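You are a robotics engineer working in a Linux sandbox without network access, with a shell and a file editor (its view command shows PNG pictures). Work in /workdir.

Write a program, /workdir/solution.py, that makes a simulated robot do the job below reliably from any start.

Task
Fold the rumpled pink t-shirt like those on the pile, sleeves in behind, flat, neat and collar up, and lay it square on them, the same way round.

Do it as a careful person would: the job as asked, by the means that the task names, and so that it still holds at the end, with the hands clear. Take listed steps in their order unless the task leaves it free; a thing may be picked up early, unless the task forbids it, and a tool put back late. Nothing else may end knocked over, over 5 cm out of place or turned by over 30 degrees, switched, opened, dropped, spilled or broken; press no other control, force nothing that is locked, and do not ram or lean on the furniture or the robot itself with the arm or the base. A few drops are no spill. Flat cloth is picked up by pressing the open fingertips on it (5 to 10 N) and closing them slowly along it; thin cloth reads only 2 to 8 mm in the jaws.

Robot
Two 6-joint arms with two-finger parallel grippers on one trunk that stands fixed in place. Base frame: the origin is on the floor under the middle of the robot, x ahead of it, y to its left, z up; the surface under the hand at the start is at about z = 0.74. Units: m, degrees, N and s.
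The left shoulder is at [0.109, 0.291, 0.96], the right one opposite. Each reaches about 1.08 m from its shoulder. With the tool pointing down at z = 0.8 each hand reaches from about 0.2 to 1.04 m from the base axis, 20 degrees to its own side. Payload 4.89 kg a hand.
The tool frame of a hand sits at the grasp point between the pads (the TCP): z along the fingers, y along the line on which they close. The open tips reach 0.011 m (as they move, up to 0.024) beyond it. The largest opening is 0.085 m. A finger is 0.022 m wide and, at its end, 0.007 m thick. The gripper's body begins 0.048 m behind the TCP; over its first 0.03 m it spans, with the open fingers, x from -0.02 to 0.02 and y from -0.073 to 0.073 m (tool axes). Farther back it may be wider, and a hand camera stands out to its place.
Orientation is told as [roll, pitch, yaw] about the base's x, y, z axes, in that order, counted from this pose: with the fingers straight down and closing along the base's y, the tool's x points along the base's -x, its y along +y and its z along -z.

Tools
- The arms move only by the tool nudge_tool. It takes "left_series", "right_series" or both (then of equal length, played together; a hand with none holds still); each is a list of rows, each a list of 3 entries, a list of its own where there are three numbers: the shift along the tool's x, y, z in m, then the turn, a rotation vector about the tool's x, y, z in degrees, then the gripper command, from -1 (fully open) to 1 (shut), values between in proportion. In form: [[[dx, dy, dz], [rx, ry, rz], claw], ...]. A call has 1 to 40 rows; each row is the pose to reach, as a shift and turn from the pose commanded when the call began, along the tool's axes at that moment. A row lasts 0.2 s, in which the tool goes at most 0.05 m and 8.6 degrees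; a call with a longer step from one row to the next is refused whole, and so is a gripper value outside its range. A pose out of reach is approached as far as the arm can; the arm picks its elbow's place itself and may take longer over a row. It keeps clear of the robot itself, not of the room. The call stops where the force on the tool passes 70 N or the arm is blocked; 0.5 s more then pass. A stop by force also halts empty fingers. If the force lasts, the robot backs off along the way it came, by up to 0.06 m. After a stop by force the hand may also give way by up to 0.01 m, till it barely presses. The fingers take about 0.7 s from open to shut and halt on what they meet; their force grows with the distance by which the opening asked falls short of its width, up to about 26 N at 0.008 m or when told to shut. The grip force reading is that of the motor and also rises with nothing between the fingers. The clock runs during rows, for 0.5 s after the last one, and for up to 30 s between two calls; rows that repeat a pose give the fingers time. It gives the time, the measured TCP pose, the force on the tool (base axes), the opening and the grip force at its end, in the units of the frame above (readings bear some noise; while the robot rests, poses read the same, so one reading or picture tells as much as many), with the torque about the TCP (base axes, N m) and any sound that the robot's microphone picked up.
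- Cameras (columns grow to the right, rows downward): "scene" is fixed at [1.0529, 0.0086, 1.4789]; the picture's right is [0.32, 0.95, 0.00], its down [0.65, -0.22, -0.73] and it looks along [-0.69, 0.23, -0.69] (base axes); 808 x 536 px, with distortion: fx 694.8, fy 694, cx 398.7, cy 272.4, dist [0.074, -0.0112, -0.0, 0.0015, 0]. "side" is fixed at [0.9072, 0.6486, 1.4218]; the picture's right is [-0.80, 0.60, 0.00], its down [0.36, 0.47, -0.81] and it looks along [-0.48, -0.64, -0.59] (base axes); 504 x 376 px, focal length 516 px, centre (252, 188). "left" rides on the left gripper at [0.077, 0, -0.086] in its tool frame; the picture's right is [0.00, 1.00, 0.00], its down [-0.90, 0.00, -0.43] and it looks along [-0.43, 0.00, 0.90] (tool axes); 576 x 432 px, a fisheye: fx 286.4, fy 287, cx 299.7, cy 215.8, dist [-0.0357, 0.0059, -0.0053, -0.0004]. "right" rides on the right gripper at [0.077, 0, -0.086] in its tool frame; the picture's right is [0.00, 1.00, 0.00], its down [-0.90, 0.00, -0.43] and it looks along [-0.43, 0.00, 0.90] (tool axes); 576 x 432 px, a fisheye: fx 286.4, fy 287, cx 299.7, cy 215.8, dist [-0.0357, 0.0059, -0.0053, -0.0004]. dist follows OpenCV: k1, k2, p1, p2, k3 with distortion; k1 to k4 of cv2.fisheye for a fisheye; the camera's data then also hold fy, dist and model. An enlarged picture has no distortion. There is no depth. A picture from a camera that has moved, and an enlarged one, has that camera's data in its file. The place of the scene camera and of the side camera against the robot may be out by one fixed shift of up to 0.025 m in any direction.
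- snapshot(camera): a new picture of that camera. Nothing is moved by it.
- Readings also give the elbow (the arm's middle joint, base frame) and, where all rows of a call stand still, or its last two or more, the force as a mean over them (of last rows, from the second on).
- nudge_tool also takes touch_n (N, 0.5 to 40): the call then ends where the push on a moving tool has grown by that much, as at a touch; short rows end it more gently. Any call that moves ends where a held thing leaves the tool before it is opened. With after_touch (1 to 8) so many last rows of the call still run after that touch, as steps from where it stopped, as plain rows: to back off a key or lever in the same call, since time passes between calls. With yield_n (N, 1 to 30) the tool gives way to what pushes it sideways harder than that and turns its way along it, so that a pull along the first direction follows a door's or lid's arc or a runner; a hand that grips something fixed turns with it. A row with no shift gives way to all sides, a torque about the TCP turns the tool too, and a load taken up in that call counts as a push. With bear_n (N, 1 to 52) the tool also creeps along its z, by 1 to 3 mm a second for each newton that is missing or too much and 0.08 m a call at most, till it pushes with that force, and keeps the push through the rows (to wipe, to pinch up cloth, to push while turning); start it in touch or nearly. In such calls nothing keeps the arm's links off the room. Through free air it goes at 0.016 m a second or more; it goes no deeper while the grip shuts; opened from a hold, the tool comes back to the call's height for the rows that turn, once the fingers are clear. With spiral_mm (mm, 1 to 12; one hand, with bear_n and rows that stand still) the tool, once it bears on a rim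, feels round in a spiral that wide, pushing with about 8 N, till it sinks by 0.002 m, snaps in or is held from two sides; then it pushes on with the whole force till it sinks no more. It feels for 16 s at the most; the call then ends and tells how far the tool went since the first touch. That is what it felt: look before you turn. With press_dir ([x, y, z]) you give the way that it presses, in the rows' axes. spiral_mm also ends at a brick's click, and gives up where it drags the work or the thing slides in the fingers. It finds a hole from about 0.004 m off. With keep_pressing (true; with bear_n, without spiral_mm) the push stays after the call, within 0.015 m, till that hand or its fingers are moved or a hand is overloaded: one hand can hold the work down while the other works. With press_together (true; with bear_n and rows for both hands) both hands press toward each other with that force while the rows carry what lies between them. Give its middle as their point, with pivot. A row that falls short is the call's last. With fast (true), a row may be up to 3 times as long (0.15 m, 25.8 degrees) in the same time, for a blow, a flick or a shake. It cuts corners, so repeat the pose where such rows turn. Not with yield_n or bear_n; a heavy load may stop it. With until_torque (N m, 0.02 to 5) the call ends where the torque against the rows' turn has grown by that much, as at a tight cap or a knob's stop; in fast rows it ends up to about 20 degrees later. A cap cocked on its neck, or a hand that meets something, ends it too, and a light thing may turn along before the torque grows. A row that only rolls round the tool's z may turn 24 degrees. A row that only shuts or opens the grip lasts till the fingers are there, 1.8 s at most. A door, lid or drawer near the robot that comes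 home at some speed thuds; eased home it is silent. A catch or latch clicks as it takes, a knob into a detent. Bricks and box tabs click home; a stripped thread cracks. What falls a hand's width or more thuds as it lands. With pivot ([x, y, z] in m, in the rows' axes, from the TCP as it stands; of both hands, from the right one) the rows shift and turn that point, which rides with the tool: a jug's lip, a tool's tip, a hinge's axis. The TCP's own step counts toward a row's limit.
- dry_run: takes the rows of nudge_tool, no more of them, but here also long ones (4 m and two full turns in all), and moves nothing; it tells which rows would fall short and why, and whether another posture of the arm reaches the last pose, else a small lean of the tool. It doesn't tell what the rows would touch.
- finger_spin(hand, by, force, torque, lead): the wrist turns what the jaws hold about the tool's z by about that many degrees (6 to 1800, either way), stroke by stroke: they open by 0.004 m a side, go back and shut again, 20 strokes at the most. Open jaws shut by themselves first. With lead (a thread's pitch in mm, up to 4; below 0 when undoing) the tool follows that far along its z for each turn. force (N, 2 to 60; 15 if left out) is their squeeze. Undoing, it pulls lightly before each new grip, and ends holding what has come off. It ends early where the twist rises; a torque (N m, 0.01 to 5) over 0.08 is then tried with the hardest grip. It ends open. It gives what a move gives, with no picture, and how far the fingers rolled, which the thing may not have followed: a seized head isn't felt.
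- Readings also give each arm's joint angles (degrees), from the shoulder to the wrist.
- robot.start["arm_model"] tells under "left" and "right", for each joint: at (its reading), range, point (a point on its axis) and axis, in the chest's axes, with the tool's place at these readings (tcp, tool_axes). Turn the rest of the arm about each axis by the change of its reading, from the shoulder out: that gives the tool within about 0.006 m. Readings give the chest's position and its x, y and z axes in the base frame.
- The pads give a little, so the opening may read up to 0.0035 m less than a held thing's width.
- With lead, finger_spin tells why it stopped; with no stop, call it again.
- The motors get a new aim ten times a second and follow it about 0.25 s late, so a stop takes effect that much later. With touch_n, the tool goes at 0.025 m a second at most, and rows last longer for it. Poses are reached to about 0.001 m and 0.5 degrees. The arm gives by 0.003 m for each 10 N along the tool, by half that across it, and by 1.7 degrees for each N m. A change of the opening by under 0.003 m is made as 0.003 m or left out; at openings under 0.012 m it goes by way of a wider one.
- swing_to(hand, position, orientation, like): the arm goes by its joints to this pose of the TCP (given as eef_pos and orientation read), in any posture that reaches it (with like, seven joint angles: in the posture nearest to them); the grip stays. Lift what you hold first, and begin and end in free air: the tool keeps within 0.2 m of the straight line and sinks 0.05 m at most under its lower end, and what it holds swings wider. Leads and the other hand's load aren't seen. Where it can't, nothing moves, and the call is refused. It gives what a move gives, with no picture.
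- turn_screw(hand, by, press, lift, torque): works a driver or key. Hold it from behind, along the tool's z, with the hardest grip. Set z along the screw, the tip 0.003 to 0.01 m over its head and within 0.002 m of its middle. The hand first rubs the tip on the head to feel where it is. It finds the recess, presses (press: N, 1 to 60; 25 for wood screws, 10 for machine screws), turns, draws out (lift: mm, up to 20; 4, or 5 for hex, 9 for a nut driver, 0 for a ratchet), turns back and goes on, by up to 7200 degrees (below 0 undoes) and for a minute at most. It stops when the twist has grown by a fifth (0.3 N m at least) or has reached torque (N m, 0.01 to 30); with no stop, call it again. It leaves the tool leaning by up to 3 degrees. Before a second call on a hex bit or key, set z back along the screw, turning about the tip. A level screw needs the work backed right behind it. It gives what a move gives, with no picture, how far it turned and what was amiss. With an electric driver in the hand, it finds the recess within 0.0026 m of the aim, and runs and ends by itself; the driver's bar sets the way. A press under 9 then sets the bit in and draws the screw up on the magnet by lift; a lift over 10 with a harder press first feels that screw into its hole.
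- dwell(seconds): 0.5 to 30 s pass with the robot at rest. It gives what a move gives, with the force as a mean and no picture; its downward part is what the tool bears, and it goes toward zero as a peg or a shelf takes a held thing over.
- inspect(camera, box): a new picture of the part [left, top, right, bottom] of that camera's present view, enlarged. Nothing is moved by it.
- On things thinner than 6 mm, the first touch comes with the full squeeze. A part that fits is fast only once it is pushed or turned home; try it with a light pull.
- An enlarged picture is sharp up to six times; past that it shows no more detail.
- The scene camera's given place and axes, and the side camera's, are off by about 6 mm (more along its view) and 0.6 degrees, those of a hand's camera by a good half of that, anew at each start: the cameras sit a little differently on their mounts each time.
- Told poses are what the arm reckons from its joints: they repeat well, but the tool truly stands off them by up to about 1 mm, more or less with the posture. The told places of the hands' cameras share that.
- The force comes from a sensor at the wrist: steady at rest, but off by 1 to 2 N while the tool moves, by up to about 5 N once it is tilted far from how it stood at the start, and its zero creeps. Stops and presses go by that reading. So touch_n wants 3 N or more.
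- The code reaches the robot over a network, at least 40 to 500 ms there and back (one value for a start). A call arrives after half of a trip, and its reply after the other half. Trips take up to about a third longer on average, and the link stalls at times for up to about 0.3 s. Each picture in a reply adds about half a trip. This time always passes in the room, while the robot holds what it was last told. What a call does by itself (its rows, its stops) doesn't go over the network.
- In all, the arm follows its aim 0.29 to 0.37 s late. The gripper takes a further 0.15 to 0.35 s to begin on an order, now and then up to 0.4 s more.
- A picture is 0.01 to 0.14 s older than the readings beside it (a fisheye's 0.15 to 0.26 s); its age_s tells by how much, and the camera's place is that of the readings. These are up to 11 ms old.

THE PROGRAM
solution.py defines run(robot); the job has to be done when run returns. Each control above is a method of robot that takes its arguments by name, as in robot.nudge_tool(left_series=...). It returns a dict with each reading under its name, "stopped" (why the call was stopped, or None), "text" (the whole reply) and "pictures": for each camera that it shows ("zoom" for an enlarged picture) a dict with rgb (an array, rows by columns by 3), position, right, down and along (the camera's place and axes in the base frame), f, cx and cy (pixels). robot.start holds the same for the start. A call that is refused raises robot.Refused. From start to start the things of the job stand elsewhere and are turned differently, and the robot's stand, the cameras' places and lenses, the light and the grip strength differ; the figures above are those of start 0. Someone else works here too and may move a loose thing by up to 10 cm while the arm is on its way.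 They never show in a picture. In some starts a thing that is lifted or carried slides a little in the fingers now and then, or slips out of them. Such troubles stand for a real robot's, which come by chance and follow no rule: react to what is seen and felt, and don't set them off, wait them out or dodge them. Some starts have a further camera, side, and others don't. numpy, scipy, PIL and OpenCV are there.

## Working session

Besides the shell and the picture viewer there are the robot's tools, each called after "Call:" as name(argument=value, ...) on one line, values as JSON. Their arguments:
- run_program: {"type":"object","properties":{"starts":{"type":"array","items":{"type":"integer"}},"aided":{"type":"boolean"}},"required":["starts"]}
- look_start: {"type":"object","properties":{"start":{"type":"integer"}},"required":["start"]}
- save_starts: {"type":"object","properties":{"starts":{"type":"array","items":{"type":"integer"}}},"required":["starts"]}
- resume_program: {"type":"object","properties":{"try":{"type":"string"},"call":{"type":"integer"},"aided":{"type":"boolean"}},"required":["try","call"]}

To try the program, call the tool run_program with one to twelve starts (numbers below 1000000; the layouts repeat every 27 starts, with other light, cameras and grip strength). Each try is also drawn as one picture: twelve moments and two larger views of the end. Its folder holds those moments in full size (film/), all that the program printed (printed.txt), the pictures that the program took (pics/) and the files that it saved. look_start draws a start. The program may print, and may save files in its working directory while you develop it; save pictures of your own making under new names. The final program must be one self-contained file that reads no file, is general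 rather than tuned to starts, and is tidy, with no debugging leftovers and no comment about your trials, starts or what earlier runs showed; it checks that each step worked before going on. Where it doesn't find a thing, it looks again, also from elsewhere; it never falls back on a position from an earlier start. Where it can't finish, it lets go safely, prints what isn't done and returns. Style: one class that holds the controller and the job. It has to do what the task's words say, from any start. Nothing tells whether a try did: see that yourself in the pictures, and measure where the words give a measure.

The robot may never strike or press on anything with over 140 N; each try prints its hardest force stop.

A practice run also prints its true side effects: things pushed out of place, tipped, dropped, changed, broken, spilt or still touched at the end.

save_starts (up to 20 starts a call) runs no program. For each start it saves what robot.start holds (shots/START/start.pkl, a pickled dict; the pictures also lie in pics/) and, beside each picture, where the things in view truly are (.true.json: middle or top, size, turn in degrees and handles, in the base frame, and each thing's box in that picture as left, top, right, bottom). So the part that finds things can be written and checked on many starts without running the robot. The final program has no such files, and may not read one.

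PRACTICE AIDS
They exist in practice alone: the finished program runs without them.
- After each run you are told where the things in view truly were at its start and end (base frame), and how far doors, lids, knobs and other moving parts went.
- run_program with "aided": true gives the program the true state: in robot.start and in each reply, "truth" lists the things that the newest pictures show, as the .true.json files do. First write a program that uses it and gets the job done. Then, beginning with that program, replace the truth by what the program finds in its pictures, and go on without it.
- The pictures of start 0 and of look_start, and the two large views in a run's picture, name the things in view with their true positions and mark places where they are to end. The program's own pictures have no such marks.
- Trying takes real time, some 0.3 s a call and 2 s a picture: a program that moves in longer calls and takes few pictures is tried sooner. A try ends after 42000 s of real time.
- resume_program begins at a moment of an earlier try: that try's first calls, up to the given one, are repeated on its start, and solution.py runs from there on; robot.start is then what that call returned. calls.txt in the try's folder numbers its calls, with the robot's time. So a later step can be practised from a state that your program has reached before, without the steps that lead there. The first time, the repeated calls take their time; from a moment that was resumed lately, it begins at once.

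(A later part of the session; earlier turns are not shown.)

```bash
cd /workdir; sed -n 430,850p solution.py
```

```text
    def shoulder(self, hand):
        return self.local(np.add(self.state["chest position"], [0.06, 0.42 * SIDE[hand], 0.0]))

    def heading(self, hand, point):
        """The yaw at which the hand's last joint is in the middle of its range."""
        out = point - plane(self.shoulder(hand))
        return bearing(out) + SIDE[hand] * np.degrees(np.arcsin(0.134 / max(abs(out), 0.135)))

    def pose(self, hand):
        turn = Rotation.from_euler("xyz", self.state[NAMES[hand] + "_orientation"], degrees=True).as_matrix()
        yaw, roll, pitch = Rotation.from_matrix(self.axes.T @ turn).as_euler("ZXY", degrees=True)
        joints = self.state[NAMES[hand] + "_joint angles"]
        wound = bearing(self.forward) + SIDE[hand] * (joints[6] - joints[0])
        q = np.array([0, 0, 0, wound + wrap(yaw - wound), -pitch, roll, self.opening[hand]])
        q[:3] = self.local(self.state[NAMES[hand] + "_eef_pos"]) - tool_pose(q)[0] - [0, 0, self.level[hand]]
        return q

    def place(self, hand):
        return plane(self.pose(hand))

    def holds(self, hand):
        return self.opening[hand] == 0 and self.state[NAMES[hand] + "_grip_width"] > 0.0008

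    def picture(self, hand):
        pic = self.robot.snapshot(camera=NAMES[hand])["pictures"][NAMES[hand]]
        return dict(pic, position=self.local(pic["position"]),
                    **{axis: np.asarray(pic[axis]) @ self.axes for axis in ("right", "down", "along")})

    # ---- Moving

    def room(self, poses):
        """Everything that has to stay positive for these poses of both hands, in metres."""
        gaps, arms = [], []
        for hand in BOTH:
            balls, radii, joints = arm_model(SIDE[hand], self.shoulder(hand), poses[..., hand, :])
            body, lower = balls[..., 4:23, :], balls[..., :23, :]
            gaps += joints + [
                least(body[..., 2] - radii[4:23]) - 0.008,
                least(dot(plane(lower) - plane(self.shoulder(hand)), self.forward) - radii[:23]) - 0.07,
                gap_between(balls[..., :16, :], radii[:16], balls[..., -6:, :], radii[-6:]) - 0.01,
                gap_between(balls[..., :8, :], radii[:8], balls[..., 19:30, :], radii[19:30])]
            gaps += [gap_to_box(lower, radii[:23], *box) for box in self.neighbours]
            if self.pile is not None:
                corners = extreme(self.pile, -1).real + 1j * self.span, self.pile.real.max() + 1j * self.pile.imag.max()
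                gaps.append(np.minimum(gap_to_box(body, radii[4:23], *corners, self.pile_top + 0.005),
                                       gap_to_box(balls[..., :4, :], radii[:4], *corners, 0.015) + 0.006))
            arms += [balls, radii]
        return np.stack(gaps + [gap_between(*arms) - 0.006], -1)

    def relax(self, wish, give, tie=0.0):
        """The poses nearest to the wished ones that leave room, and what each costs; tie smooths a path."""
        def poses(shifts):
            q = np.repeat(wish[:, None], shifts.shape[1], 1)
            q[..., :6] += shifts.reshape(count, -1, 2, 6) * give[:, None]
            return q

        def strain(shifts):
            q = poses(shifts)
            return 6 * np.logaddexp(0, -np.concatenate([self.room(q), q[..., 2] - lowest], -1) / 0.003)

        count = len(wish)
        lowest = np.minimum(wish[:, None, :, 2], 0.08) - 0.015
        steps = np.eye(count) - np.eye(count, k=-1)
        chain = np.eye(count) + tie * steps.T @ steps
        curved = (500 * np.radians(give) ** 2 * [0, 0, 0, 0.3, 1, 1]).reshape(count, 12)
        shift = np.zeros((count, 12))
        cost = (strain(shift[:, None])[:, 0] ** 2).sum(-1)
        for _ in range(40 if cost.max() > 0.02 else 0):
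            probes = strain(shift[:, None] + 0.005 * np.eye(13, 12, -1))
            slopes = (probes[:, 1:] - probes[:, :1]) / 0.005
            stiffness = np.kron(chain, np.eye(12)) + linalg.block_diag(*(slopes @ np.swapaxes(slopes, 1, 2)))
            stiffness += np.diag((curved * probes[:, 0].max(-1, keepdims=True)).ravel())
            pull = chain @ shift + (slopes @ probes[:, 0, :, None])[..., 0]
            step = np.linalg.solve(stiffness, -pull.ravel()).reshape(count, 1, 12)
            trials = shift[:, None] + np.array([0, 0.1, 0.4, 1, 2.5])[:, None] * step
            costs = (strain(trials) ** 2).sum(-1) + (trials * np.tensordot(chain, trials, 1)).sum(-1)
            best = np.arange(count), costs.sum(0).argmin() if tie else costs.argmin(1)
            before, shift, cost = cost, trials[best], costs[best]
            if (abs(before - cost) < 0.01 + 0.003 * abs(cost)).all():
                break
        return poses(shift[:, None])[:, 0], cost

    @staticmethod
    def waypoint(last, at=None, height=None, yaw=None, lean=None, opening=None, pose=None, **_):
        """The pose that follows `last`; lean is the way the fingers point, as long as their angle from upright."""
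        q = np.array(last if pose is None else pose, float)
        tilt = complex(q[4], q[5]) * along(q[3]) if lean is None else lean
        if at is not None:
            q[:2] = at.real, at.imag
        for k, value in ((2, height), (3, yaw), (6, opening)):
            q[k] = q[k] if value is None else value
        tilt *= along(-q[3])
        q[4:6] = tilt.real, tilt.imag
        return q

    def resting_give(self, hand):
        return FREE if self.opening[hand] > 0 and self.pose(hand)[2] > 0.06 else FIXED

    def plan(self, ways, speed):
        """Poses of both hands, row by row, that lead through the waypoints."""
        path = [np.array([self.pose(hand) for hand in BOTH])]
        gives = [np.array([ways[hand][0].get("give", HELD) if hand in ways else self.resting_give(hand)
                           for hand in BOTH])]
        turn_rate = 20.0 if speed > 0.24 else 8.0
        for k in range(max(map(len, ways.values()))):
            start, goal, give, rows = path[-1], path[-1].copy(), gives[-1].copy(), 1
            for hand, way in ways.items():
                if k < len(way):
                    goal[hand] = self.waypoint(start[hand], **way[k])
                    give[hand] = way[k].get("give", give[hand])
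                    change = goal[hand] - start[hand]
                    rows = max(rows, way[k].get("rows", 1), np.linalg.norm(change[:3]) / (0.2 * speed),
                               np.linalg.norm(change[3:6]) / turn_rate)
            rows = int(np.ceil(rows - 1e-6))
            path += list(np.linspace(start, goal, rows + 1)[1:])
            gives += list(np.geomspace(gives[-1], give, rows + 1)[1:])
        eased, _ = self.relax(np.array(path[1:]), np.array(gives[1:]), tie=4.0)
        if self.room(eased).min() < min(-0.008, self.room(path[0]).min() - 0.002):
            raise RuntimeError("the arms find no clear way")
        rows = [path[0]]
        for goal in eased:
            (p, axes), (p_next, axes_next) = tool_pose(rows[-1]), tool_pose(goal)
            turn = np.degrees(Rotation.from_matrix(np.swapaxes(axes, 1, 2) @ axes_next).magnitude().max())
            shift = np.linalg.norm(p_next - p, axis=1).max()
            parts = max(1, shift / (0.14 if speed > 0.24 else 0.047), turn / (24.0 if speed > 0.24 else 8.2))
            rows += list(np.linspace(rows[-1], goal, int(np.ceil(parts)) + 1)[1:])
        return np.array(rows[1:])

    def crowding(self, ways, speed):
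        """How close the arms come to each other on the way through these waypoints; 0 if they stay well apart."""
        try:
            return np.maximum(0.015 - self.room(self.plan(ways, speed))[:, -1], 0).sum()
        except RuntimeError:
            return np.inf

    def move(self, ways, speed=0.3, keep=(), touch=None):
        """Takes hands through their waypoints, checking that those in `keep` go on holding the shirt.

        With touch, the move ends at that force, and the result tells whether it did.
        """
        rows, setbacks = self.plan(ways, speed), 0
        options = {"touch_n": touch} if touch else {"fast": True} if speed > 0.24 else {}
        while len(rows):
            part, series = rows[:40], {}
            for hand in BOTH:
                (p, axes), (goals, turns) = tool_pose(self.pose(hand)), tool_pose(part[:, hand])
                shifts, turns = (goals - p) @ axes, Rotation.from_matrix(axes.T @ turns).as_rotvec(degrees=True)
                claws = np.clip(1 - 2 * part[:, hand, 6] / OPEN, -1, 1)
                if hand in ways or abs(shifts).max() > 0.002 or abs(turns).max() > 1:
                    entries = zip(shifts.tolist(), turns.tolist(), claws.tolist())
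                    series[NAMES[hand] + "_series"] = list(map(list, entries))
            try:
                self.state = self.robot.nudge_tool(**series, **options)
            except self.robot.Refused as refusal:
                raise RuntimeError(f"a move was refused: {refusal}") from refusal
            now = np.array([self.pose(hand) for hand in BOTH])
            now[:, 6] = [self.state[name + "_grip_width"] for name in NAMES]
            off = np.linalg.norm((part - now)[..., :6] * [1, 1, 1, 0.002, 0.002, 0.002], axis=-1).max(1)
            through = touch or off[-1] < 0.02 and not self.state["stopped"]
            done = len(part) if through else np.argmin(off + 0.2 * abs(part - now)[..., 6].max(1))
            now[:, 6] = self.opening = part[min(done, len(part) - 1), :, 6].tolist()
            if not all(map(self.holds, keep)):
                raise RuntimeError("the shirt slipped out of a hand")
            if touch:
                return bool(self.state["stopped"])
            setbacks += done < len(part)
            if setbacks > 1 or off.min() > 0.06:
                raise RuntimeError("an arm did not get through: " + (self.state["stopped"] or "it fell short"))
            rows = rows[done if through else min(done + 1, len(rows) - 1):]
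            if len(rows):
                rows = np.concatenate([np.linspace(now, rows[0], 3, endpoint=False)[1:], rows])
        return False

    def rise(self, hand, height=0.09):
        return dict(height=max(height, self.pose(hand)[2]), give=np.maximum(HELD, FREE * [0.1, 0.1, 0, 0, 0, 0]))

    def touch_down(self, hand, point, floor):
        """The height at which the fingertips meet what is at this point."""
        grip = SimpleNamespace(at=point, out=1j * along(self.heading(hand, point)), play=60)
        stance, _ = self.stance({hand: grip}, 0.05, floor - 0.025)
        self.move({hand: [dict(pose=stance[hand], height=floor + 0.16, give=FREE),
                          dict(height=floor + 0.03, give=PINCH)]}, 0.4)
        touched = self.move({hand: [dict(height=floor - 0.025, give=FIXED)]}, 0.02, touch=5)
        height = self.pose(hand)[2] + 0.0003 * self.state[NAMES[hand] + "_force"][2]
        self.move({hand: [dict(height=floor + 0.06, give=PINCH), dict(height=floor + 0.2, give=FREE)]}, 0.4)
        if not touched:
            raise RuntimeError("nothing was felt under the fingertips")
        return height

    # ---- Pinching and letting go

    def stance(self, grips, opening, floor=0.0):
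        """Poses of both hands for pinches, and what they cost.

        A grip has `at` (between the fingertips) and `out` (the line of closing). It may have `lean`, a liked
        `yaw`, a `twist` to be made later, and `play`, the angle by which the line of closing may give way.
        """
        choices, give = [], []
        for hand in BOTH:
            if hand not in grips:
                choices.append([(self.pose(hand), 0.0)])
                give.append(self.resting_give(hand))
                continue
            grip = SimpleNamespace(**{"lean": 0j, "twist": 0.0, "play": PINCH[3], **vars(grips[hand])})
            home = self.heading(hand, grip.at)
            liked = getattr(grip, "yaw", home - 40 * SIDE[hand])
            yaws = home + wrap(bearing(grip.out) - 90 - home, 180) + np.array([-180, 0, 180])
            choices.append([(self.waypoint(np.zeros(7), grip.at, floor, yaw, grip.lean, opening),
                             ((yaw - liked) / 90) ** 2 + (max(0, abs(yaw + grip.twist - home) - 140) / 30) ** 2)
                            for yaw in yaws if abs(yaw - home) < 190])
            give.append(np.r_[PINCH[:3], grip.play, PINCH[4:]])
        pairs = list(product(*choices))
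        poses, cost = self.relax(np.array([[a[0], b[0]] for a, b in pairs]), np.array([give] * len(pairs)))
        cost = cost + [a[1] + b[1] for a, b in pairs] + 100 * (self.room(poses).min(-1) < -0.004)
        return poses[cost.argmin()], cost.min()

    def approach(self, poses, height, keep):
        """Brings hands over these poses, one after the other where their ways would cross."""
        def ways(late):
            return {hand: [self.rise(hand), *[dict(give=FREE)] * (hand == late),
                           dict(pose=pose, height=height + 0.08, give=FREE / 3), dict(height=height, give=CLOSING)]
                    for hand, pose in poses.items()}

        late = None
        if len(poses) == 2 and self.crowding(ways(None), 0.55) > 0.012:
            late = min((None, *BOTH), key=lambda hand: self.crowding(ways(hand), 0.55))
        self.move(ways(late), 0.55, keep)

    def pinch(self, grips, opening=0.045, floor=0.0, hover=0.03, steady=False, keep=()):
        """Presses the open fingertips on the cloth and closes them; steady keeps the inner finger in its place."""
        stance, cost = self.stance(grips, opening, floor)
        if cost > 100:
            raise RuntimeError("the place to pinch is out of reach")
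        self.approach({hand: stance[hand] for hand in grips}, floor + hover, keep)
        for deeper in (0.0, 0.002):
            ways = {}
            for hand in (hand for hand in grips if not self.holds(hand)):
                line = 1j * along(stance[hand, 3])
                line *= np.sign(dot(line, grips[hand].out))
                start, low = plane(stance[hand]) - 2 * deeper * line, floor - deeper
                ways[hand] = [dict(height=floor + 0.03, give=FIXED), dict(opening=opening)] if deeper else []
                ways[hand] += [dict(at=start, height=low + up, give=CLOSING) for up in (0.01, 0.002, 0)]
                # A slight sideways jog keeps each row to its nominal time while the fingers close.
                for share, jog in zip((1, 0.7, 0.35, 0, 0, 0), (0.0012j, 0) * 3):
                    point = start + (jog - steady * (1 - share) * opening / 2) * line
                    ways[hand].append(dict(at=point, opening=share * opening))
            self.move(ways, 0.3, keep)
            if all(map(self.holds, grips)):
                return
        raise RuntimeError("the fingers closed on nothing")

    def release(self, sweeps, opening=0.03, keep=()):
        """Opens the hands, strokes the pinched edge flat along `sweeps` and lifts them."""
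        ways = {}
        for hand, sweep in sweeps.items():
            point, height = self.place(hand), self.pose(hand)[2]
            ways[hand] = [dict(opening=opening, give=FIXED), dict(at=point + 0.1 * sweep, give=HELD),
                          dict(at=point + sweep, height=height + 0.004, rows=2),
                          dict(at=point + 1.1 * sweep, height=height + 0.07, give=HELD * [5, 5, 1, 1, 1, 1])]
        self.move(ways, 0.35, keep)

    # ---- Looking

    def viewpoint(self, hand, target, height, aside, turn=0):
        """The pose nearest to straight above the target, within reach, from which the hand's camera sees it."""
        yaw = bearing(self.forward) / 2 - 8 * SIDE[hand] + turn
        for back in np.arange(0.04, 0.6, 0.02):
            q = np.array([0, 0, 0, yaw, np.degrees(np.arctan2(back, height)) - 10, 0, OPEN])
            p, axes = tool_pose(q)
            q[:3] = raised(target + (1j * aside * SIDE[hand] - back) * along(yaw), height) - axes @ CAMERA - p
            if arm_model(SIDE[hand], self.shoulder(hand), q)[2][0] > 0.02:
                break
        return q

    def survey(self):
        """Finds the table, the pile and the heap, from more than one place if need be."""
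        for ahead, aside, height in ((0.42, 0.04, 0.52), (0.55, 0.1, 0.58), (0.4, -0.1, 0.58), (0.45, 0.25, 0.58)):
            self.move({hand: [self.rise(hand, 0.33), dict(at=ahead + 1j * (aside + 0.28 * SIDE[hand]), height=height,
                                                          yaw=0, lean=3, opening=OPEN, give=AIMED)]
                       for hand in BOTH}, 0.4)
            if self.read_table([self.picture(hand) for hand in BOTH]):
                return
        raise RuntimeError("the shirt and the pile were not found")

    def read_table(self, pics):
        """Sets the table's frame and the pile's outline from two pictures; tells whether both were seen."""
        grid = make_grid(0.1 - 0.9j, 1.25 + 0.95j, 0.004)
        tops = blobs(opened(np.any([colours(pic, grid.at, 0.0)[0] for pic in pics], 0), 2), 8000)
        if not tops:
            return False
        table = tops[0]
        within = fill(grid, hull(grid.at[table]))
        blue, pink, white = np.any([colours(pic, grid.at, 0.03) for pic in pics], 0)
        pink &= within & ~blue
        fabric = opened(solid(pink | (white & within & ~blue & grown(opened(pink, 2), 8)), 1), 3)
        for radius in range(8, 20):
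            cores = blobs(opened(fabric, radius), 600)[:2]
            if len(cores) == 2:
                break
        else:
            return False
        gaps = [ndimage.distance_transform_edt(~core) for core in cores]
        things = [grid.at[fabric & (gaps[i] < np.minimum(gaps[1 - i], 0.45 * radius))] for i in (0, 1)]
        # The pile is the larger and the squarer of the two.
        bulk = [(len(z) * grid.cell ** 2) ** 2 / np.prod(cv2.minAreaRect(np.c_[z.real, z.imag].astype("f4"))[1])
                for z in things]
        if max(bulk) < 0.8 * FOLDED_WIDTH * FOLDED_LENGTH:
            return False
        heap, pile = (things[i] for i in np.argsort(bulk))
        rim = grid.at[grown(table, 1) & ~table & ~shrunk(within, 3)]
        angle = max(np.arange(0, 90, 0.5), key=lambda a: sum(
            (np.bincount(np.round((dot(rim, along(a + q)) + 2) / grid.cell).astype(int)) ** 2).sum() for q in (0, 90)))
        to_pile = bearing(pile.mean() - heap.mean())
        turn = along(to_pile - 90 + wrap(angle - to_pile, 90))
        top, heap = grid.at[table] / turn, heap.mean() / turn
        corner = complex(np.percentile(top.real[abs(top.imag - heap.imag) < 0.2], 0.1),
                         np.percentile(top.imag[abs(top.real - heap.real) < 0.2], 0.1))
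        self.origin = self.origin + raised(corner * turn, 0.0)
        self.axes = Rotation.from_euler("z", np.angle(turn)).as_matrix()
        self.bare = grid.at[shrunk(table & ~pink, 16)] / turn - corner
        self.set_pile(hull(pile / turn - corner))
        return True

    def set_pile(self, ring):
        """Notes where the pile is and chooses the place to work beside it."""
        self.pile, self.span = ring, ring.imag.min()
        # Other things stand behind the pile and to the left of it.
        self.neighbours = [(complex(ring.real.max() + 0.025, self.span + 0.02), 2 + 2j, 0.13),
                           (1j * (ring.imag.max() + 0.012), 2 + 2j, 0.28)]
        robot = plane(self.local([0, 0, 0]))
        widest = max(self.span - 0.26, self.span / 2)
        self.mid = np.clip((robot + 0.85 * self.forward).imag, min(0.26, widest), widest)
        self.near = max(0.012, (0.40 - dot(1j * self.mid - robot, self.forward)) / self.forward.real)
        self.centre = complex(self.near + 0.2, self.mid)

    def feel_table(self):
        for hand in BOTH:
            spots = self.bare[(self.bare.imag < self.span - 0.05) & (self.bare.real > self.near)]
            spots = spots[abs(spots - plane(self.shoulder(hand))) < 0.92]
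            if len(spots):
                spot = spots[np.argmin(abs(spots - self.centre - 0.15j * SIDE[hand]))]
                self.level[hand] += self.touch_down(hand, spot, 0.0)
                self.move({hand: [dict(pose=self.viewpoint(hand, self.centre, 0.55, 0.2), give=FREE)]}, 0.6)

    def follow_pile(self, pic):
        """Keeps up with the pile, should somebody have moved it."""
        grid = make_grid(self.pile.mean() - 0.3 - 0.3j, self.pile.mean() + 0.3 + 0.3j, 0.005)
        blue, pink, white = colours(pic, grid.at, 0.03)
        pile = fill(grid, self.pile)
        shift = grid.cell * best_shift(1.0 * (pink | white) - blue, 1.3 * pile - 0.3 * grown(pile, 4), 24)
        if abs(shift) > 0.02 and blue[pile].mean() > 0.04:
            self.set_pile(self.pile + shift)

    def see(self, pics, height=0.004):
        """The loose shirt as the pictures of one hand or both show it, or None."""
        grid = self.grid
        hidden = fill(grid, self.pile)
        for pic in pics.values():
            eye, rise = plane(pic["position"]), pic["position"][2]
            hidden |= fill(grid, eye + (self.pile - eye) * (rise - height) / (rise - 0.05)) & (grid.at.imag > self.span)
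        shown = ~grown(hidden, 5)
        if len(pics) == 2:
            seen = [colours(pics[hand], grid.at, height) for hand in BOTH]
            around = grown((seen[LEFT][1] | seen[RIGHT][1]) & shown, 12) & shown
            self.skew = grid.cell * best_shift(*[(1.0 * pink - blue) * around for blue, pink, _ in seen], 8) / 2
        blue, pink, white = np.any([colours(pics[hand], grid.at + SIDE[hand] * self.skew, height) for hand in pics], 0)
        white &= (grid.at.real > 0.012) & (grid.at.imag > 0.012) & ~pink
        fabric = solid((pink | white) & ~blue, 2)
        parts = blobs(opened(fabric & shown, 3), 600)[:4]
        if not parts:
            return None
        mask = grown(max(parts, key=lambda part: (part & pink).sum()), 3) & fabric
        view = SimpleNamespace(grid=grid, mask=mask, cloth=grid.at[mask], ring=outline(grid, mask),
                               area=mask.sum() * grid.cell ** 2, print=grid.at[opened(white & shrunk(mask, 3), 2)])
        return view

    def search(self):
        """Looks for the shirt on the table with both hands, from other places too; gives the view or None."""
        for offset in (0, 0.15j, 0.15, -0.1 - 0.1j):
            self.move({hand: [dict(self.rise(hand), opening=OPEN),
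                              dict(pose=self.viewpoint(hand, self.centre + offset, 0.55, 0.2), give=AIMED)]
                       for hand in BOTH}, 0.6)
            pics = {hand: self.picture(hand) for hand in BOTH}
            self.follow_pile(pics[LEFT])
            view = self.see(pics)
            if view:
                return view
        return None

    def look(self):
        view = self.search()
        if view is None:
            raise RuntimeError("the shirt is not in sight")
        return view

    def find_pile(self, top, turn=0):
        """Looks down on the pile, from a second place too if need be."""
        for height, aside in ((0.42, -0.03), (0.56, -0.1)):
            above = self.viewpoint(LEFT, self.pile.mean(), height, aside, turn)
            self.move({LEFT: [dict(self.rise(LEFT), opening=OPEN), dict(pose=above, give=AIMED)]}, 0.5)
            pic = self.picture(LEFT)
            pile = read_pile(pic, self.pile.mean(), top)
            if pile:
                return pile
        raise RuntimeError("the pile is not in sight")

    # ---- Spreading the shirt

    def shortfall(self, places, heights):
        """How far the hands fall short of each of these pairs of places."""
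        wish = np.tile([self.pose(hand) for hand in BOTH], (len(places), 1, 1))
        wish[..., :3], wish[..., 4:6] = raised(np.array(places), heights), 0
        poses, _ = self.relax(wish, np.tile(HELD, (len(places), 2, 1)))
        return np.linalg.norm((poses - wish)[..., :3], axis=-1).max(1) - np.minimum(self.room(poses).min(-1), 0)

    def string_out(self, hand):
        """Lifts the shirt with one hand and lays it out in a line; gives the grip for its far tip."""
        other, way, middle = 1 - hand, 1j * self.forward * SIDE[hand], self.centre - 0.02
        top, end = middle - 0.1 * way, middle + 0.2 * way
        yaw = self.pose(hand)[3]
```

```bash
cd /workdir; sed -n 850,1270p solution.py
```

```text
        yaw = self.pose(hand)[3]
        yaw += np.clip(self.heading(hand, middle) - yaw, -60, 60)
        watch, low = self.viewpoint(other, middle - 0.06 * way, 0.4, 0.12), self.pose(hand)[2]
        self.move({hand: [dict(height=low + 0.003), dict(height=low + 0.02, rows=2), dict(height=low + 0.15),
                          dict(at=top, height=0.52, yaw=yaw, lean=0, give=HELD * [5, 5, 3, 1, 1, 1]), dict(rows=2),
                          dict(height=0.445), dict(at=(top + end) / 2, height=0.28, rows=3),
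                          dict(at=end, height=0.115, rows=3)],
                   other: [dict(opening=OPEN, give=FREE), {}, self.rise(other, 0.18),
                           dict(pose=watch, at=middle - 0.36 * way, height=0.31, give=FREE), {}, {}, {},
                           dict(pose=watch, give=AIMED)]}, 0.45, keep=[hand])
        view = self.see({other: self.picture(other)}, 0.008)
        reach = abs(view.cloth - end) * (dot(view.cloth - end, way) < -0.03) if view else np.zeros(1)
        if reach.max() < 0.16:
            raise RuntimeError("the shirt did not trail out")
        tip = view.cloth[reach.argmax()]
        out = unit(tip - view.cloth[abs(view.cloth - tip) < 0.06].mean())
        return SimpleNamespace(at=tip - 0.025 * out, out=1j * out, play=45)

    def take_heap(self, view):
        """Pinches an outlying part of the shirt, however it lies; gives the hand that holds it."""
        middle = view.cloth.mean()
        spots = view.ring - 0.03 * np.exp(1j * np.angle(view.ring - middle))
        free = (spots.real > 0.02) & (spots.imag > 0.02) & (spots.imag < self.span - 0.035)
        spots = spots[free & lookup(view.grid, view.mask, spots)]
        for spot in spots[np.argsort(-abs(spots - middle))][:240:20]:
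            grip = SimpleNamespace(at=spot, out=1j * unit(spot - middle), play=45)
            cost, hand = min((self.stance({hand: grip}, 0.05)[1] + 10 * abs(spot - plane(self.shoulder(hand))), hand)
                             for hand in BOTH)
            if cost < 20:
                self.pinch({hand: grip}, 0.05, floor=0.003, hover=0.08)
                return hand
        if (view.cloth.imag > self.span).any():
            return self.take_off_pile()
        raise RuntimeError("no part of the shirt is within reach")

    def take_off_pile(self):
        """Pinches the shirt that lies on top of the pile; gives the hand that holds it."""
        grip = SimpleNamespace(at=self.pile.mean() - 0.03j, out=1, play=45)
        self.pinch({LEFT: grip}, 0.05, floor=self.pile_top + 0.003, hover=0.08)
        return LEFT

    def funnel(self, hand):
        """From any hold, passes the shirt on by its lowest tips till two corners are held, and lays it out."""
        for _ in range(2):
            self.pinch({1 - hand: self.string_out(hand)}, 0.05, floor=0.001, hover=0.04, keep=[hand])
            hand = 1 - hand
        twists = [np.clip(self.heading(hand, self.centre) - self.pose(hand)[3], -30, 30) for hand in BOTH]
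        self.spread(twists, 0.37, 0.3, complex(self.near + 0.06, self.mid), -1, stretch=0.11)

    def spread(self, twists, gap, length, finish, draw, across=1j, stretch=0.05, drag=0.04):
        """Hangs the shirt between both hands, pulls it taut and lays it down while drawing it toward `finish`."""
        def pair(point):
            return [point + side * across * gap / 2 for side in SIDE]

        middle, half = (self.place(LEFT) + self.place(RIGHT)) / 2, (self.place(LEFT) - self.place(RIGHT)) / 2
        hold = finish - draw * length
        hold = complex(np.clip(hold.real, self.near + 0.08, self.near + 0.26), hold.imag)
        turn, ways = wrap(bearing(across) - bearing(half)), {}
        for hand in BOTH:
            ways[hand] = [dict(height=self.pose(hand)[2] + 0.07)]
            for share, height in ((0.35, 0.55), (0.7, 0.85), (1, 1)):
                arm = unit(half) * along(share * turn) * (abs(half) + min(1, 2 * share) * (gap / 2 - abs(half)))
                ways[hand].append(dict(at=middle + share * (hold - middle) + SIDE[hand] * arm, lean=0,
                                       height=height * (length + 0.1), yaw=self.pose(hand)[3] + share * twists[hand]))
        self.move(ways, 0.35, keep=BOTH)
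        self.move({hand: [dict(at=self.place(hand) + SIDE[hand] * across * stretch)] for hand in BOTH},
                  0.05, keep=BOTH, touch=3)
        gap = abs(self.place(LEFT) - self.place(RIGHT)) - 0.012
        too_wide = max(0, pair(finish)[LEFT].imag + 0.025 - self.span)
        gap, finish = gap - too_wide, finish - 0.5j * too_wide
        runs = length + drag - np.arange(0, 0.2, 0.02)
        short = self.shortfall([pair(finish - draw * run) for run in runs], length + 0.035)
        run = runs[np.argmin(np.maximum(short, 0.003))]
        course = [(run, length + 0.035, 0, 1), (run - 0.04, length - 0.035, 0, 2),
                  (0.05, 0.026, 25, 8), (0, 0.004, 25, 2)]
        self.move({hand: [dict(at=pair(finish - draw * back)[hand], height=height, lean=-lean * draw, rows=rows)
                          for back, height, lean, rows in course] for hand in BOTH}, 0.3, keep=BOTH)
        ends = [self.place(hand) for hand in BOTH]
        self.release({hand: 0.028 * draw for hand in BOTH})
        return ends

    @staticmethod
    def edge_grips(handles, across=1j):
        """Grips for a left and a right handle, with the twists that turn the held edge into line with the hands."""
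        return {hand: SimpleNamespace(at=handle.edge - 0.007 * handle.out, out=handle.out, play=25,
                                      twist=wrap(bearing(-SIDE[hand] * across) - bearing(handle.inward)))
                for hand, handle in enumerate(handles)}

    def take_edge(self, grips):
        """Pinches with both hands; gives the twists that their wrists have room for."""
        self.pinch(grips, 0.042)
        wound = [self.pose(hand)[3] - self.heading(hand, self.centre) for hand in BOTH]
        return [np.clip(wound[hand] + grips[hand].twist, -140, 140) - wound[hand] for hand in BOTH]

    def choose_edge(self, view, lay, face_up, history):
        """Which edge to lift the shirt by, "hem" or "top", and its handles; None if neither lies open."""
        repeats = {"hem": 0.25 * (history[-1:] == ["hem"] and not face_up) + 0.15 * (history[-2:] == ["hem"] * 2),
                   "top": 0.05 + 0.25 * (history[-1:] == ["top"])}
        plans = []
        for edge, course in (("hem", (0.03 + 0j, HEM, HEM.real)), ("top", (COLLAR, TIP, 0.15))):
            handles = sorted((find_handle(view, lay, side, *course) for side in SIDE), key=lambda h: -h.edge.imag)
            apart = handles[LEFT].edge - handles[RIGHT].edge
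            cost = (2 if edge == "hem" else 1) * sum(handle.cost for handle in handles) + repeats[edge]
            cost += (abs(apart) < 0.15) + 0.004 * self.stance(self.edge_grips(handles), 0.042)[1]
            plans.append((cost, edge, handles))
        cost, edge, handles = min(plans, key=lambda plan: plan[0])
        return (edge, handles) if cost < 0.8 else (None, None)

    def lift_by_top(self, handles):
        """Hangs the shirt by its shoulders and draws it toward the robot, which lays its hem open."""
        gap = abs(handles[LEFT].point - handles[RIGHT].point) - 0.07
        length = (handles[LEFT].point + handles[RIGHT].point).imag / 2 - 0.02
        self.spread(self.take_edge(self.edge_grips(handles)), gap, length, complex(self.near + 0.062, self.mid), -1)

    def lift_by_hem(self, handles, turn_over):
        """Hangs the shirt by its hem and draws it away from the robot, collar near.

        To turn it over, it is first laid crosswise, so that each hand can take the other's corner.
        """
        gap, length = abs(handles[LEFT].point - handles[RIGHT].point) - 0.07, COLLAR.imag - 0.018
        if turn_over:
            straight = (plane(self.local([0, 0, 0])) + 0.8 * self.forward).imag
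            draw, v = min((1j, min(max(straight, 0.42), self.span - 0.07)),
                          (-1j, max(min(straight, self.span - 0.44), 0.06)), key=lambda end: abs(end[1] - straight))
            across = 1j * draw
            ends = self.spread(self.take_edge(self.edge_grips(handles, across)), gap, length,
                               complex(self.near + 0.18, v), draw, across, drag=0.0)
            view, handles = self.look(), []
            for hand in (RIGHT, LEFT):
                outward = unit(draw + SIDE[hand] * across)
                edge, out = corner_at(view, ends[hand] + 0.025 * outward, outward)
                if abs(edge - ends[hand]) > 0.07:
                    raise RuntimeError("the hem is not where it was laid")
                handles.append(SimpleNamespace(edge=edge, out=out, inward=-SIDE[hand] * across))
        self.spread(self.take_edge(self.edge_grips(handles)), gap, length, complex(self.near + length, self.mid), 1)

    def lay_flat(self):
        """Works the shirt till it lies flat and face down, collar near; gives the view of it and its frame."""
        history, failures = [], 0
        while failures < 6 and self.state["clock"] < TIME_LIMIT - 110:
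            try:
                view = self.search() if self.been_over_pile else self.look()
                if view is None:
                    self.funnel(self.take_off_pile())
                    continue
                fits = [fit_pattern(view, folds) for folds in range(3 if view.area > 0.055 else 0)]
                face_up = len(view.print) > 75
                if view.area > 0.115 and not face_up and history[-1:] == ["top"]:
                    origin, across, flaw = flat_frame(view, fits[0][1])
                    placed = abs(wrap(bearing(across) - 90)) < 15 and abs(origin + MIDDLE * across - self.centre) < 0.06
                    if placed and flaw < 1.15 + 0.25 * max(0, history.count("hem") - 1):
                        return view, origin, across
                misfit, lay = min(fits, key=lambda fit: fit[0] + 0.0008 * fit[1].size, default=(np.inf, None))
                edge, handles = self.choose_edge(view, lay, face_up, history) if misfit < 0.012 else (None, None)
                history.append(edge)
                if edge == "hem":
                    corners = laid(lay, PRINT + np.array([0, 0.002, 0.002j]))[0]
                    unfolded = ((corners[2] - corners[0]) / (corners[1] - corners[0] + 1e-9)).imag > 0
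                    self.lift_by_hem(handles, face_up and unfolded == (handles[LEFT].point.real > 0))
                elif edge == "top":
                    self.lift_by_top(handles)
                else:
                    self.funnel(self.take_heap(view))
            except TROUBLES as trouble:
                print("Spreading again, as", trouble)
                failures += 1
                self.let_go()
        raise RuntimeError("the shirt could not be spread flat")

    # ---- Folding

    def fold_over(self, arcs):
        """Swings the pinched edges over and down; an arc is (start, crease point, goal, twist, final height)."""
        ways = {}
        for hand, (start, crease, goal, twist, floor) in arcs.items():
            yaw, lag, ways[hand] = self.pose(hand)[3], self.place(hand) - start, []
            for angle in (25, 60, 95, 130, 160, 180):
                swing, share = along(angle), angle / 180
                point = crease + abs(swing.real) * ((start if angle < 90 else goal) - crease)
                ways[hand].append(dict(at=point + lag * max(0, 1 - angle / 50), yaw=yaw + share * twist,
                                       height=0.82 * abs(start - crease) * swing.imag + floor * min(1, 2 * share),
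                                       lean=-30 * share * unit(goal - crease), rows=2))
        self.move(ways, 0.24, keep=BOTH)

    def fold_side(self, side, flat, view, origin, across):
        """Folds one side with its sleeve onto the shirt's back; `flat` is the view from before any fold."""
        def half(seen):
            return mirrored((seen.ring - origin) / across, side)

        def on_table(point):
            return origin + mirrored(point, side) * across

        def hem_edge(seen):
            level = extreme(half(seen), 1 - 1j).imag + 0.022
            return complex(half(seen)[abs(half(seen).imag - level) < 0.004].real.max(), level)

        def arc(held, pull, shift, *rest):
            crease = HEM_CREASE + dot(held - HEM_CREASE, line) * line
            return *(on_table(point + shift) for point in (held, crease, 2 * crease - held + 0.008 + pull)), *rest

        opening, depth, over = 0.038, 0.023, -side * across
        seam, line = unit(TIP - SHOULDER), unit(TOP_CREASE + 0.012 - HEM_CREASE)
        sleeve = half(view)[(half(view).real > 0.16) & (half(view).imag > 0.2) & (view.ring.imag < self.span - 0.035)]
        if not len(sleeve):
            raise RuntimeError("a sleeve is hidden")
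        tip = sleeve[np.argmin(abs(sleeve - SHOULDER - 0.105 * seam) - 0.5 * sleeve.real)]
        cuff, out = rim_at(view, on_table(tip))
        out = unit(out - over)
        hem = SimpleNamespace(at=on_table(hem_edge(view) + opening / 2 - depth), out=-over)
        top = SimpleNamespace(at=cuff + (opening / 2 - depth) * out, out=out, twist=2 * bearing(-over / out))
        far, near = min((BOTH[::side], BOTH[::-side]), key=lambda hands: self.stance(
            dict(zip(hands, (hem, top))), opening)[1] + 2 * (hands != BOTH[::side]))
        self.pinch({far: hem, near: top}, opening, steady=True)
        held = SHOULDER + abs(tip - SHOULDER) * seam - depth * mirrored(out / across, side)
        self.fold_over({far: arc(hem_edge(flat) - depth, -0.003j, hem_edge(view) - hem_edge(flat), 0, 0.012),
                        near: arc(held, 0.003j, 0, top.twist, 0.022)})
        # The sleeve is laid down short, then drawn on until the crease is seen to be in its place.
        self.release({far: 0.022 * over}, 0.026, keep=[near])
        self.move({far: [dict(pose=self.viewpoint(far, self.centre, 0.55, 0.2), give=AIMED)]}, 0.6, keep=[near])
        view = self.see({far: self.picture(far)}) or view
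        excess = half(view)[abs(half(view).imag - TOP_CREASE.imag) < 0.03].real.max(initial=0) - TOP_CREASE.real
        if excess > 0:
            self.move({near: [dict(at=self.place(near) + (0.012 + 2 * min(excess, 0.03)) * over)]}, 0.1, keep=[near])
        self.release({near: 0.022 * over}, 0.026)
        view = self.look()
        if half(view).real.max() > TOP_CREASE.real + 0.03:
            raise RuntimeError("a side did not fold in")
        return view

    def fold_half(self, view, origin, across):
        """Folds the hem up to the collar."""
        opening, depth = 0.046, 0.032
        ring = (view.ring - origin) / across
        crease = ring.imag.max() - FOLDED_LENGTH
        chest = ring[abs(ring.imag - 0.33) < 0.05].real
        corners = [mirrored(extreme(mirrored(ring, side), 1 - 1j), side) for side in SIDE]
        aside = (chest.max() + chest.min()) / 2 - np.mean(corners).real
        grips, arcs = {}, {}
        for hand, corner in enumerate(corners):
            out = mirrored(along(-45), SIDE[hand])
            held = corner - depth * out
            goal = complex(held.real + aside + 0.002 * SIDE[hand], 2 * crease - held.imag - 0.014)
            grips[hand] = SimpleNamespace(at=origin + (held + opening / 2 * out) * across, out=out * across,
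                                          lean=-5 * out * across)
            points = held, complex(held.real + aside / 2, crease), goal
            arcs[hand] = *(origin + point * across for point in points), -25 * SIDE[hand], 0.024
        self.pinch(grips, opening, floor=0.0005, steady=True)
        self.fold_over(arcs)
        self.release({hand: 0.03j * across for hand in BOTH}, 0.026)

    # ---- Laying it on the pile

    @staticmethod
    def measure_packet(view, axis):
        """The middle of the folded shirt's fold, the way from its collar to there, its length and the fold's width."""
        def section(level):
            right, left = np.percentile(z.imag[abs(z.real - level) < 0.015], [2, 98])
            return complex(level, (right + left) / 2), left - right + 0.004

        for _ in range(2):
            z = view.cloth / axis
            first, last = z.real.min(), np.percentile(z.real, 97) + 0.006
            if abs(last - first - FOLDED_LENGTH) > 0.04:
                raise RuntimeError("the shirt did not fold in half")
            (chest, _), (waist, width) = section(first + 0.055), section(last - 0.04)
            fold, axis = complex(last, waist.imag) * axis, axis * unit(waist - chest)
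        if abs(np.ptp(z.imag) - FOLDED_WIDTH) > 0.045:
            raise RuntimeError("the folded shirt is out of shape")
        return fold, axis, last - first, width

    def lift_packet(self, fold, axis, holds, depth, hang):
        """Pinches the folded shirt at its fold and lets it hang; a hold is a place along the fold and a lean."""
        opening = 0.056
        self.pinch({hand: SimpleNamespace(at=fold + (aside - depth + opening / 2) * axis, out=axis, play=8,
                                          lean=(pitch - 15) * axis, yaw=bearing(axis) + 90)
                    for hand, (aside, pitch) in holds.items()}, opening, floor=0.0005, steady=True)
        course = (0.015, 0.035, -10), (0.6 * hang, hang, 0), (0.6 * hang, hang + self.pile_top + 0.04, 0)
        self.move({hand: [dict(at=fold + (aside - depth - back) * axis, height=height, lean=(pitch + lean) * axis,
                               give=CARRIED, rows=2) for back, height, lean in course]
                   for hand, (aside, pitch) in holds.items()}, 0.24, keep=holds)

    def measure_pile(self):
        """The pile as the left camera shows it, and by how much that camera misplaces things.

        That error turns with the hand, so a second look with the hand turned tells it.
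        """
        pile, yaw = self.find_pile(self.pile_top), self.pose(LEFT)[3]
        self.set_pile(pile.ring)
        turned = self.find_pile(self.pile_top, turn=135)
        error = (pile.middle - turned.middle) / (1 - along(self.pose(LEFT)[3] - yaw))
        self.pile_top = self.touch_down(LEFT, pile.middle, 0.05)
        return pile, error if abs(error) < 0.015 else 0j

    def put_on_pile(self, axis):
        """Lifts the folded shirt by its fold and lays it on the pile, collar first, which turns it face up."""
        def over_pile(hand, ahead, height, lean):
            aside, pitch = holds[hand]
            point = middle + (aside + depth - length / 2 + ahead * (1 - short / hang)) * aim
            return dict(at=point, height=self.pile_top + height, yaw=bearing(aim) + 90, lean=(pitch + lean) * aim,
                        give=CARRIED, rows=2)

        pile, error = self.measure_pile()
        fold, axis, length, width = self.measure_packet(self.look(), axis)
        if abs(self.pile.mean() - pile.ring.mean()) > 0.01:
            return self.put_on_pile(axis)
        # The aim allows for the shirt settling a little ahead of its place and turned to the left.
        aim = pile.axis * along(-2.5)
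        middle = pile.middle - error - (0.005 + 0.005j) * aim
        depth = 0.034
        hang, lane = length - depth, max(width / 2 - 0.024, 0.058)
        holds = {LEFT: (1j * lane, 5j), RIGHT: (-1j * lane, 30j)}
        # At a far pile the hands lean more and stop short; at a very far one the left hand works alone.
        strain = abs(middle + (length / 2 - 1j * lane) * aim - plane(self.shoulder(RIGHT))) - REACH
        if strain > 0.035:
            holds, strain, aim = {LEFT: (0j, 0j)}, -0.01, pile.axis
            middle = pile.middle - error - 0.005 * aim
        short = max(0, 1.3 * strain)
        middle += np.interp(strain, [-0.035, 0.015], [-0.003, 0.003]) * aim
        self.lift_packet(fold + dot(self.skew - error, axis) * axis, axis, holds, depth, hang)
        # The fingers end pointing along the shirt, as far as there is room behind them.
        leans = np.array([45, 30, 15, 0])
        wish = np.array([[self.waypoint(self.pose(hand), **over_pile(hand, 0.004, 0.03, lean) if hand in holds else {})
                          for hand in BOTH] for lean in leans])
        ends, cost = self.relax(wish, np.tile(CARRIED, (len(leans), 2, 1)))
        best = np.argmin(cost - leans / 15)
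        first = np.interp(strain, [-0.035, 0.015], [leans[best] / 2, 52])
        last = np.minimum(8 - ends[best, :, 5], leans[best])
        self.been_over_pile = True
        self.move({hand: [dict(over_pile(hand, hang, hang + 0.035, first), rows=12),
                          dict(over_pile(hand, hang, hang + 0.015, first), rows=3)] for hand in holds},
                  0.24, keep=holds)
        self.move({hand: [over_pile(hand, ahead, max(ahead, 0.03), tilt)
                          for ahead, tilt in np.linspace([hang - 0.004, first], [0.004, last[hand]], 6)]
                   for hand in holds}, 0.24, keep=holds)
        try:
            self.release({hand: -0.042 * aim for hand in holds}, 0.034)
        except RuntimeError:
            self.let_go()
        return pile

    def check_table(self):
        """Takes the right hand back over the place of work; raises if the shirt still lies there."""
        self.move({RIGHT: [dict(pose=self.viewpoint(RIGHT, self.centre, 0.55, 0.2), give=FREE)]}, 0.5)
        view = self.see({RIGHT: self.picture(RIGHT)})
        if view and view.area > 0.02:
            raise RuntimeError("the shirt is not on the pile")

    def pat_down(self, pile):
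        """Presses the shirt on the pile flat with the open fingertips, from its fold toward its collar."""
        spots = pile.middle + pile.axis * np.array([-0.085 - 0.025j, -0.085 + 0.015j, -0.03 + 0.015j,
                                                    -0.03 - 0.025j, 0.04 - 0.025j, 0.04 + 0.015j])
        low, high = self.pile_top + 0.012, self.pile_top + 0.06
        self.move({LEFT: [dict(at=spots[0], height=high + 0.06, yaw=bearing(pile.axis), lean=0, opening=OPEN)]}, 0.3)
        pats = [[dict(at=spot, height=high), dict(height=low, rows=2), dict(rows=2), dict(height=high)]
                for spot in spots]
        self.move({LEFT: sum(pats, []) + [dict(height=high + 0.1)]}, 0.24)

    def check_pile(self, before):
        """Compares the top of the pile with how it looked before; raises if the shirt does not match it."""
        after = self.find_pile(self.pile_top + 0.028)
        ways = before.axis * np.array([1, 1j, -1, -1j])
        beyond = max(dot(after.ring, way).max() - dot(before.ring, way).max() for way in ways)
        creases = (dot(after.creases - before.middle, before.axis) < 0.03).sum()
        # While there is time to start again, less overhang is accepted than the job allows.
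        if beyond > np.interp(self.state["clock"], [TIME_LIMIT / 2, TIME_LIMIT - ATTEMPT_TIME], [0.017, 0.025]):
            raise RuntimeError("the shirt overhangs the pile")
        if creases > 85 or len(after.print) < 0.65 * len(before.print):
            raise RuntimeError("the shirt does not lie smooth on the pile")
        if len(before.print) > 200 and abs(after.print.mean() - before.print.mean() - 0.011 * before.axis) > 0.03:
            raise RuntimeError("the shirt does not lie square on the pile")

    # ---- The job

    def let_go(self):
        """Lays down whatever is held, at the place of work, and opens the hands."""
        holding = [hand for hand in BOTH if self.holds(hand) and self.pose(hand)[2] > 0.03]
        if holding:
            with suppress(*TROUBLES):
                self.string_out(holding[0])
        with suppress(*TROUBLES):
            self.move({hand: [dict(opening=max(self.opening[hand], 0.04), give=FIXED), self.rise(hand, 0.2)]
                       for hand in BOTH})

    def attempt(self):
        if self.pile is None:
            self.survey()
            self.feel_table()
        flat, origin, across = self.lay_flat()
        view = flat
        for side in (-1, 1):
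            view = self.fold_side(side, flat, view, origin, across)
        self.fold_half(view, origin, across)
        pile = self.put_on_pile(-1j * across)
        self.check_table()
        with suppress(RuntimeError):
            self.pat_down(pile)
        self.check_pile(pile)

    def run(self):
        for attempts_left in (3, 2, 1, 0):
            try:
                self.attempt()
                print("The shirt lies folded on the pile.")
                return
            except TROUBLES as trouble:
                self.let_go()
                if not attempts_left or self.state["clock"] > TIME_LIMIT - ATTEMPT_TIME:
                    print("Not done: the shirt is not folded neatly on the pile, as", trouble)
                    return
                print("Starting again, as", trouble)


def run(robot):
    ShirtFolder(robot).run()
```

```bash
cd /workdir; python3 -c "
import random
random.seed(1717)
L=[0,1,4,8,9,10,14,16,18,23,25,20]
print([27*random.randint(100,36000)+l for l in L])
for b in ([1081,2083,3336,5411,9009,12172,27003,63320,135016,269973,540008,810050],[220137,13210,547623,772750,38919,166684,958355,251551,18704,58617,923235,844966],[380081,492996,504824,299765,438197,238669,469470,7150,430432,896642,690648,746535]): print(sorted(x%27 for x in b))
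"; df -h /workdir | tail -1
```

```text
[307746, 407485, 386536, 208988, 83871, 952894, 397319, 260296, 932220, 501278, 970567, 797114]
[0, 1, 3, 4, 5, 8, 11, 15, 16, 18, 22, 23]
[0, 1, 6, 7, 9, 10, 12, 13, 17, 19, 20, 24]
[2, 3, 5, 11, 12, 14, 15, 16, 21, 22, 25, 26]
/dev/vda        252G  7.4G   74G  10% /
```

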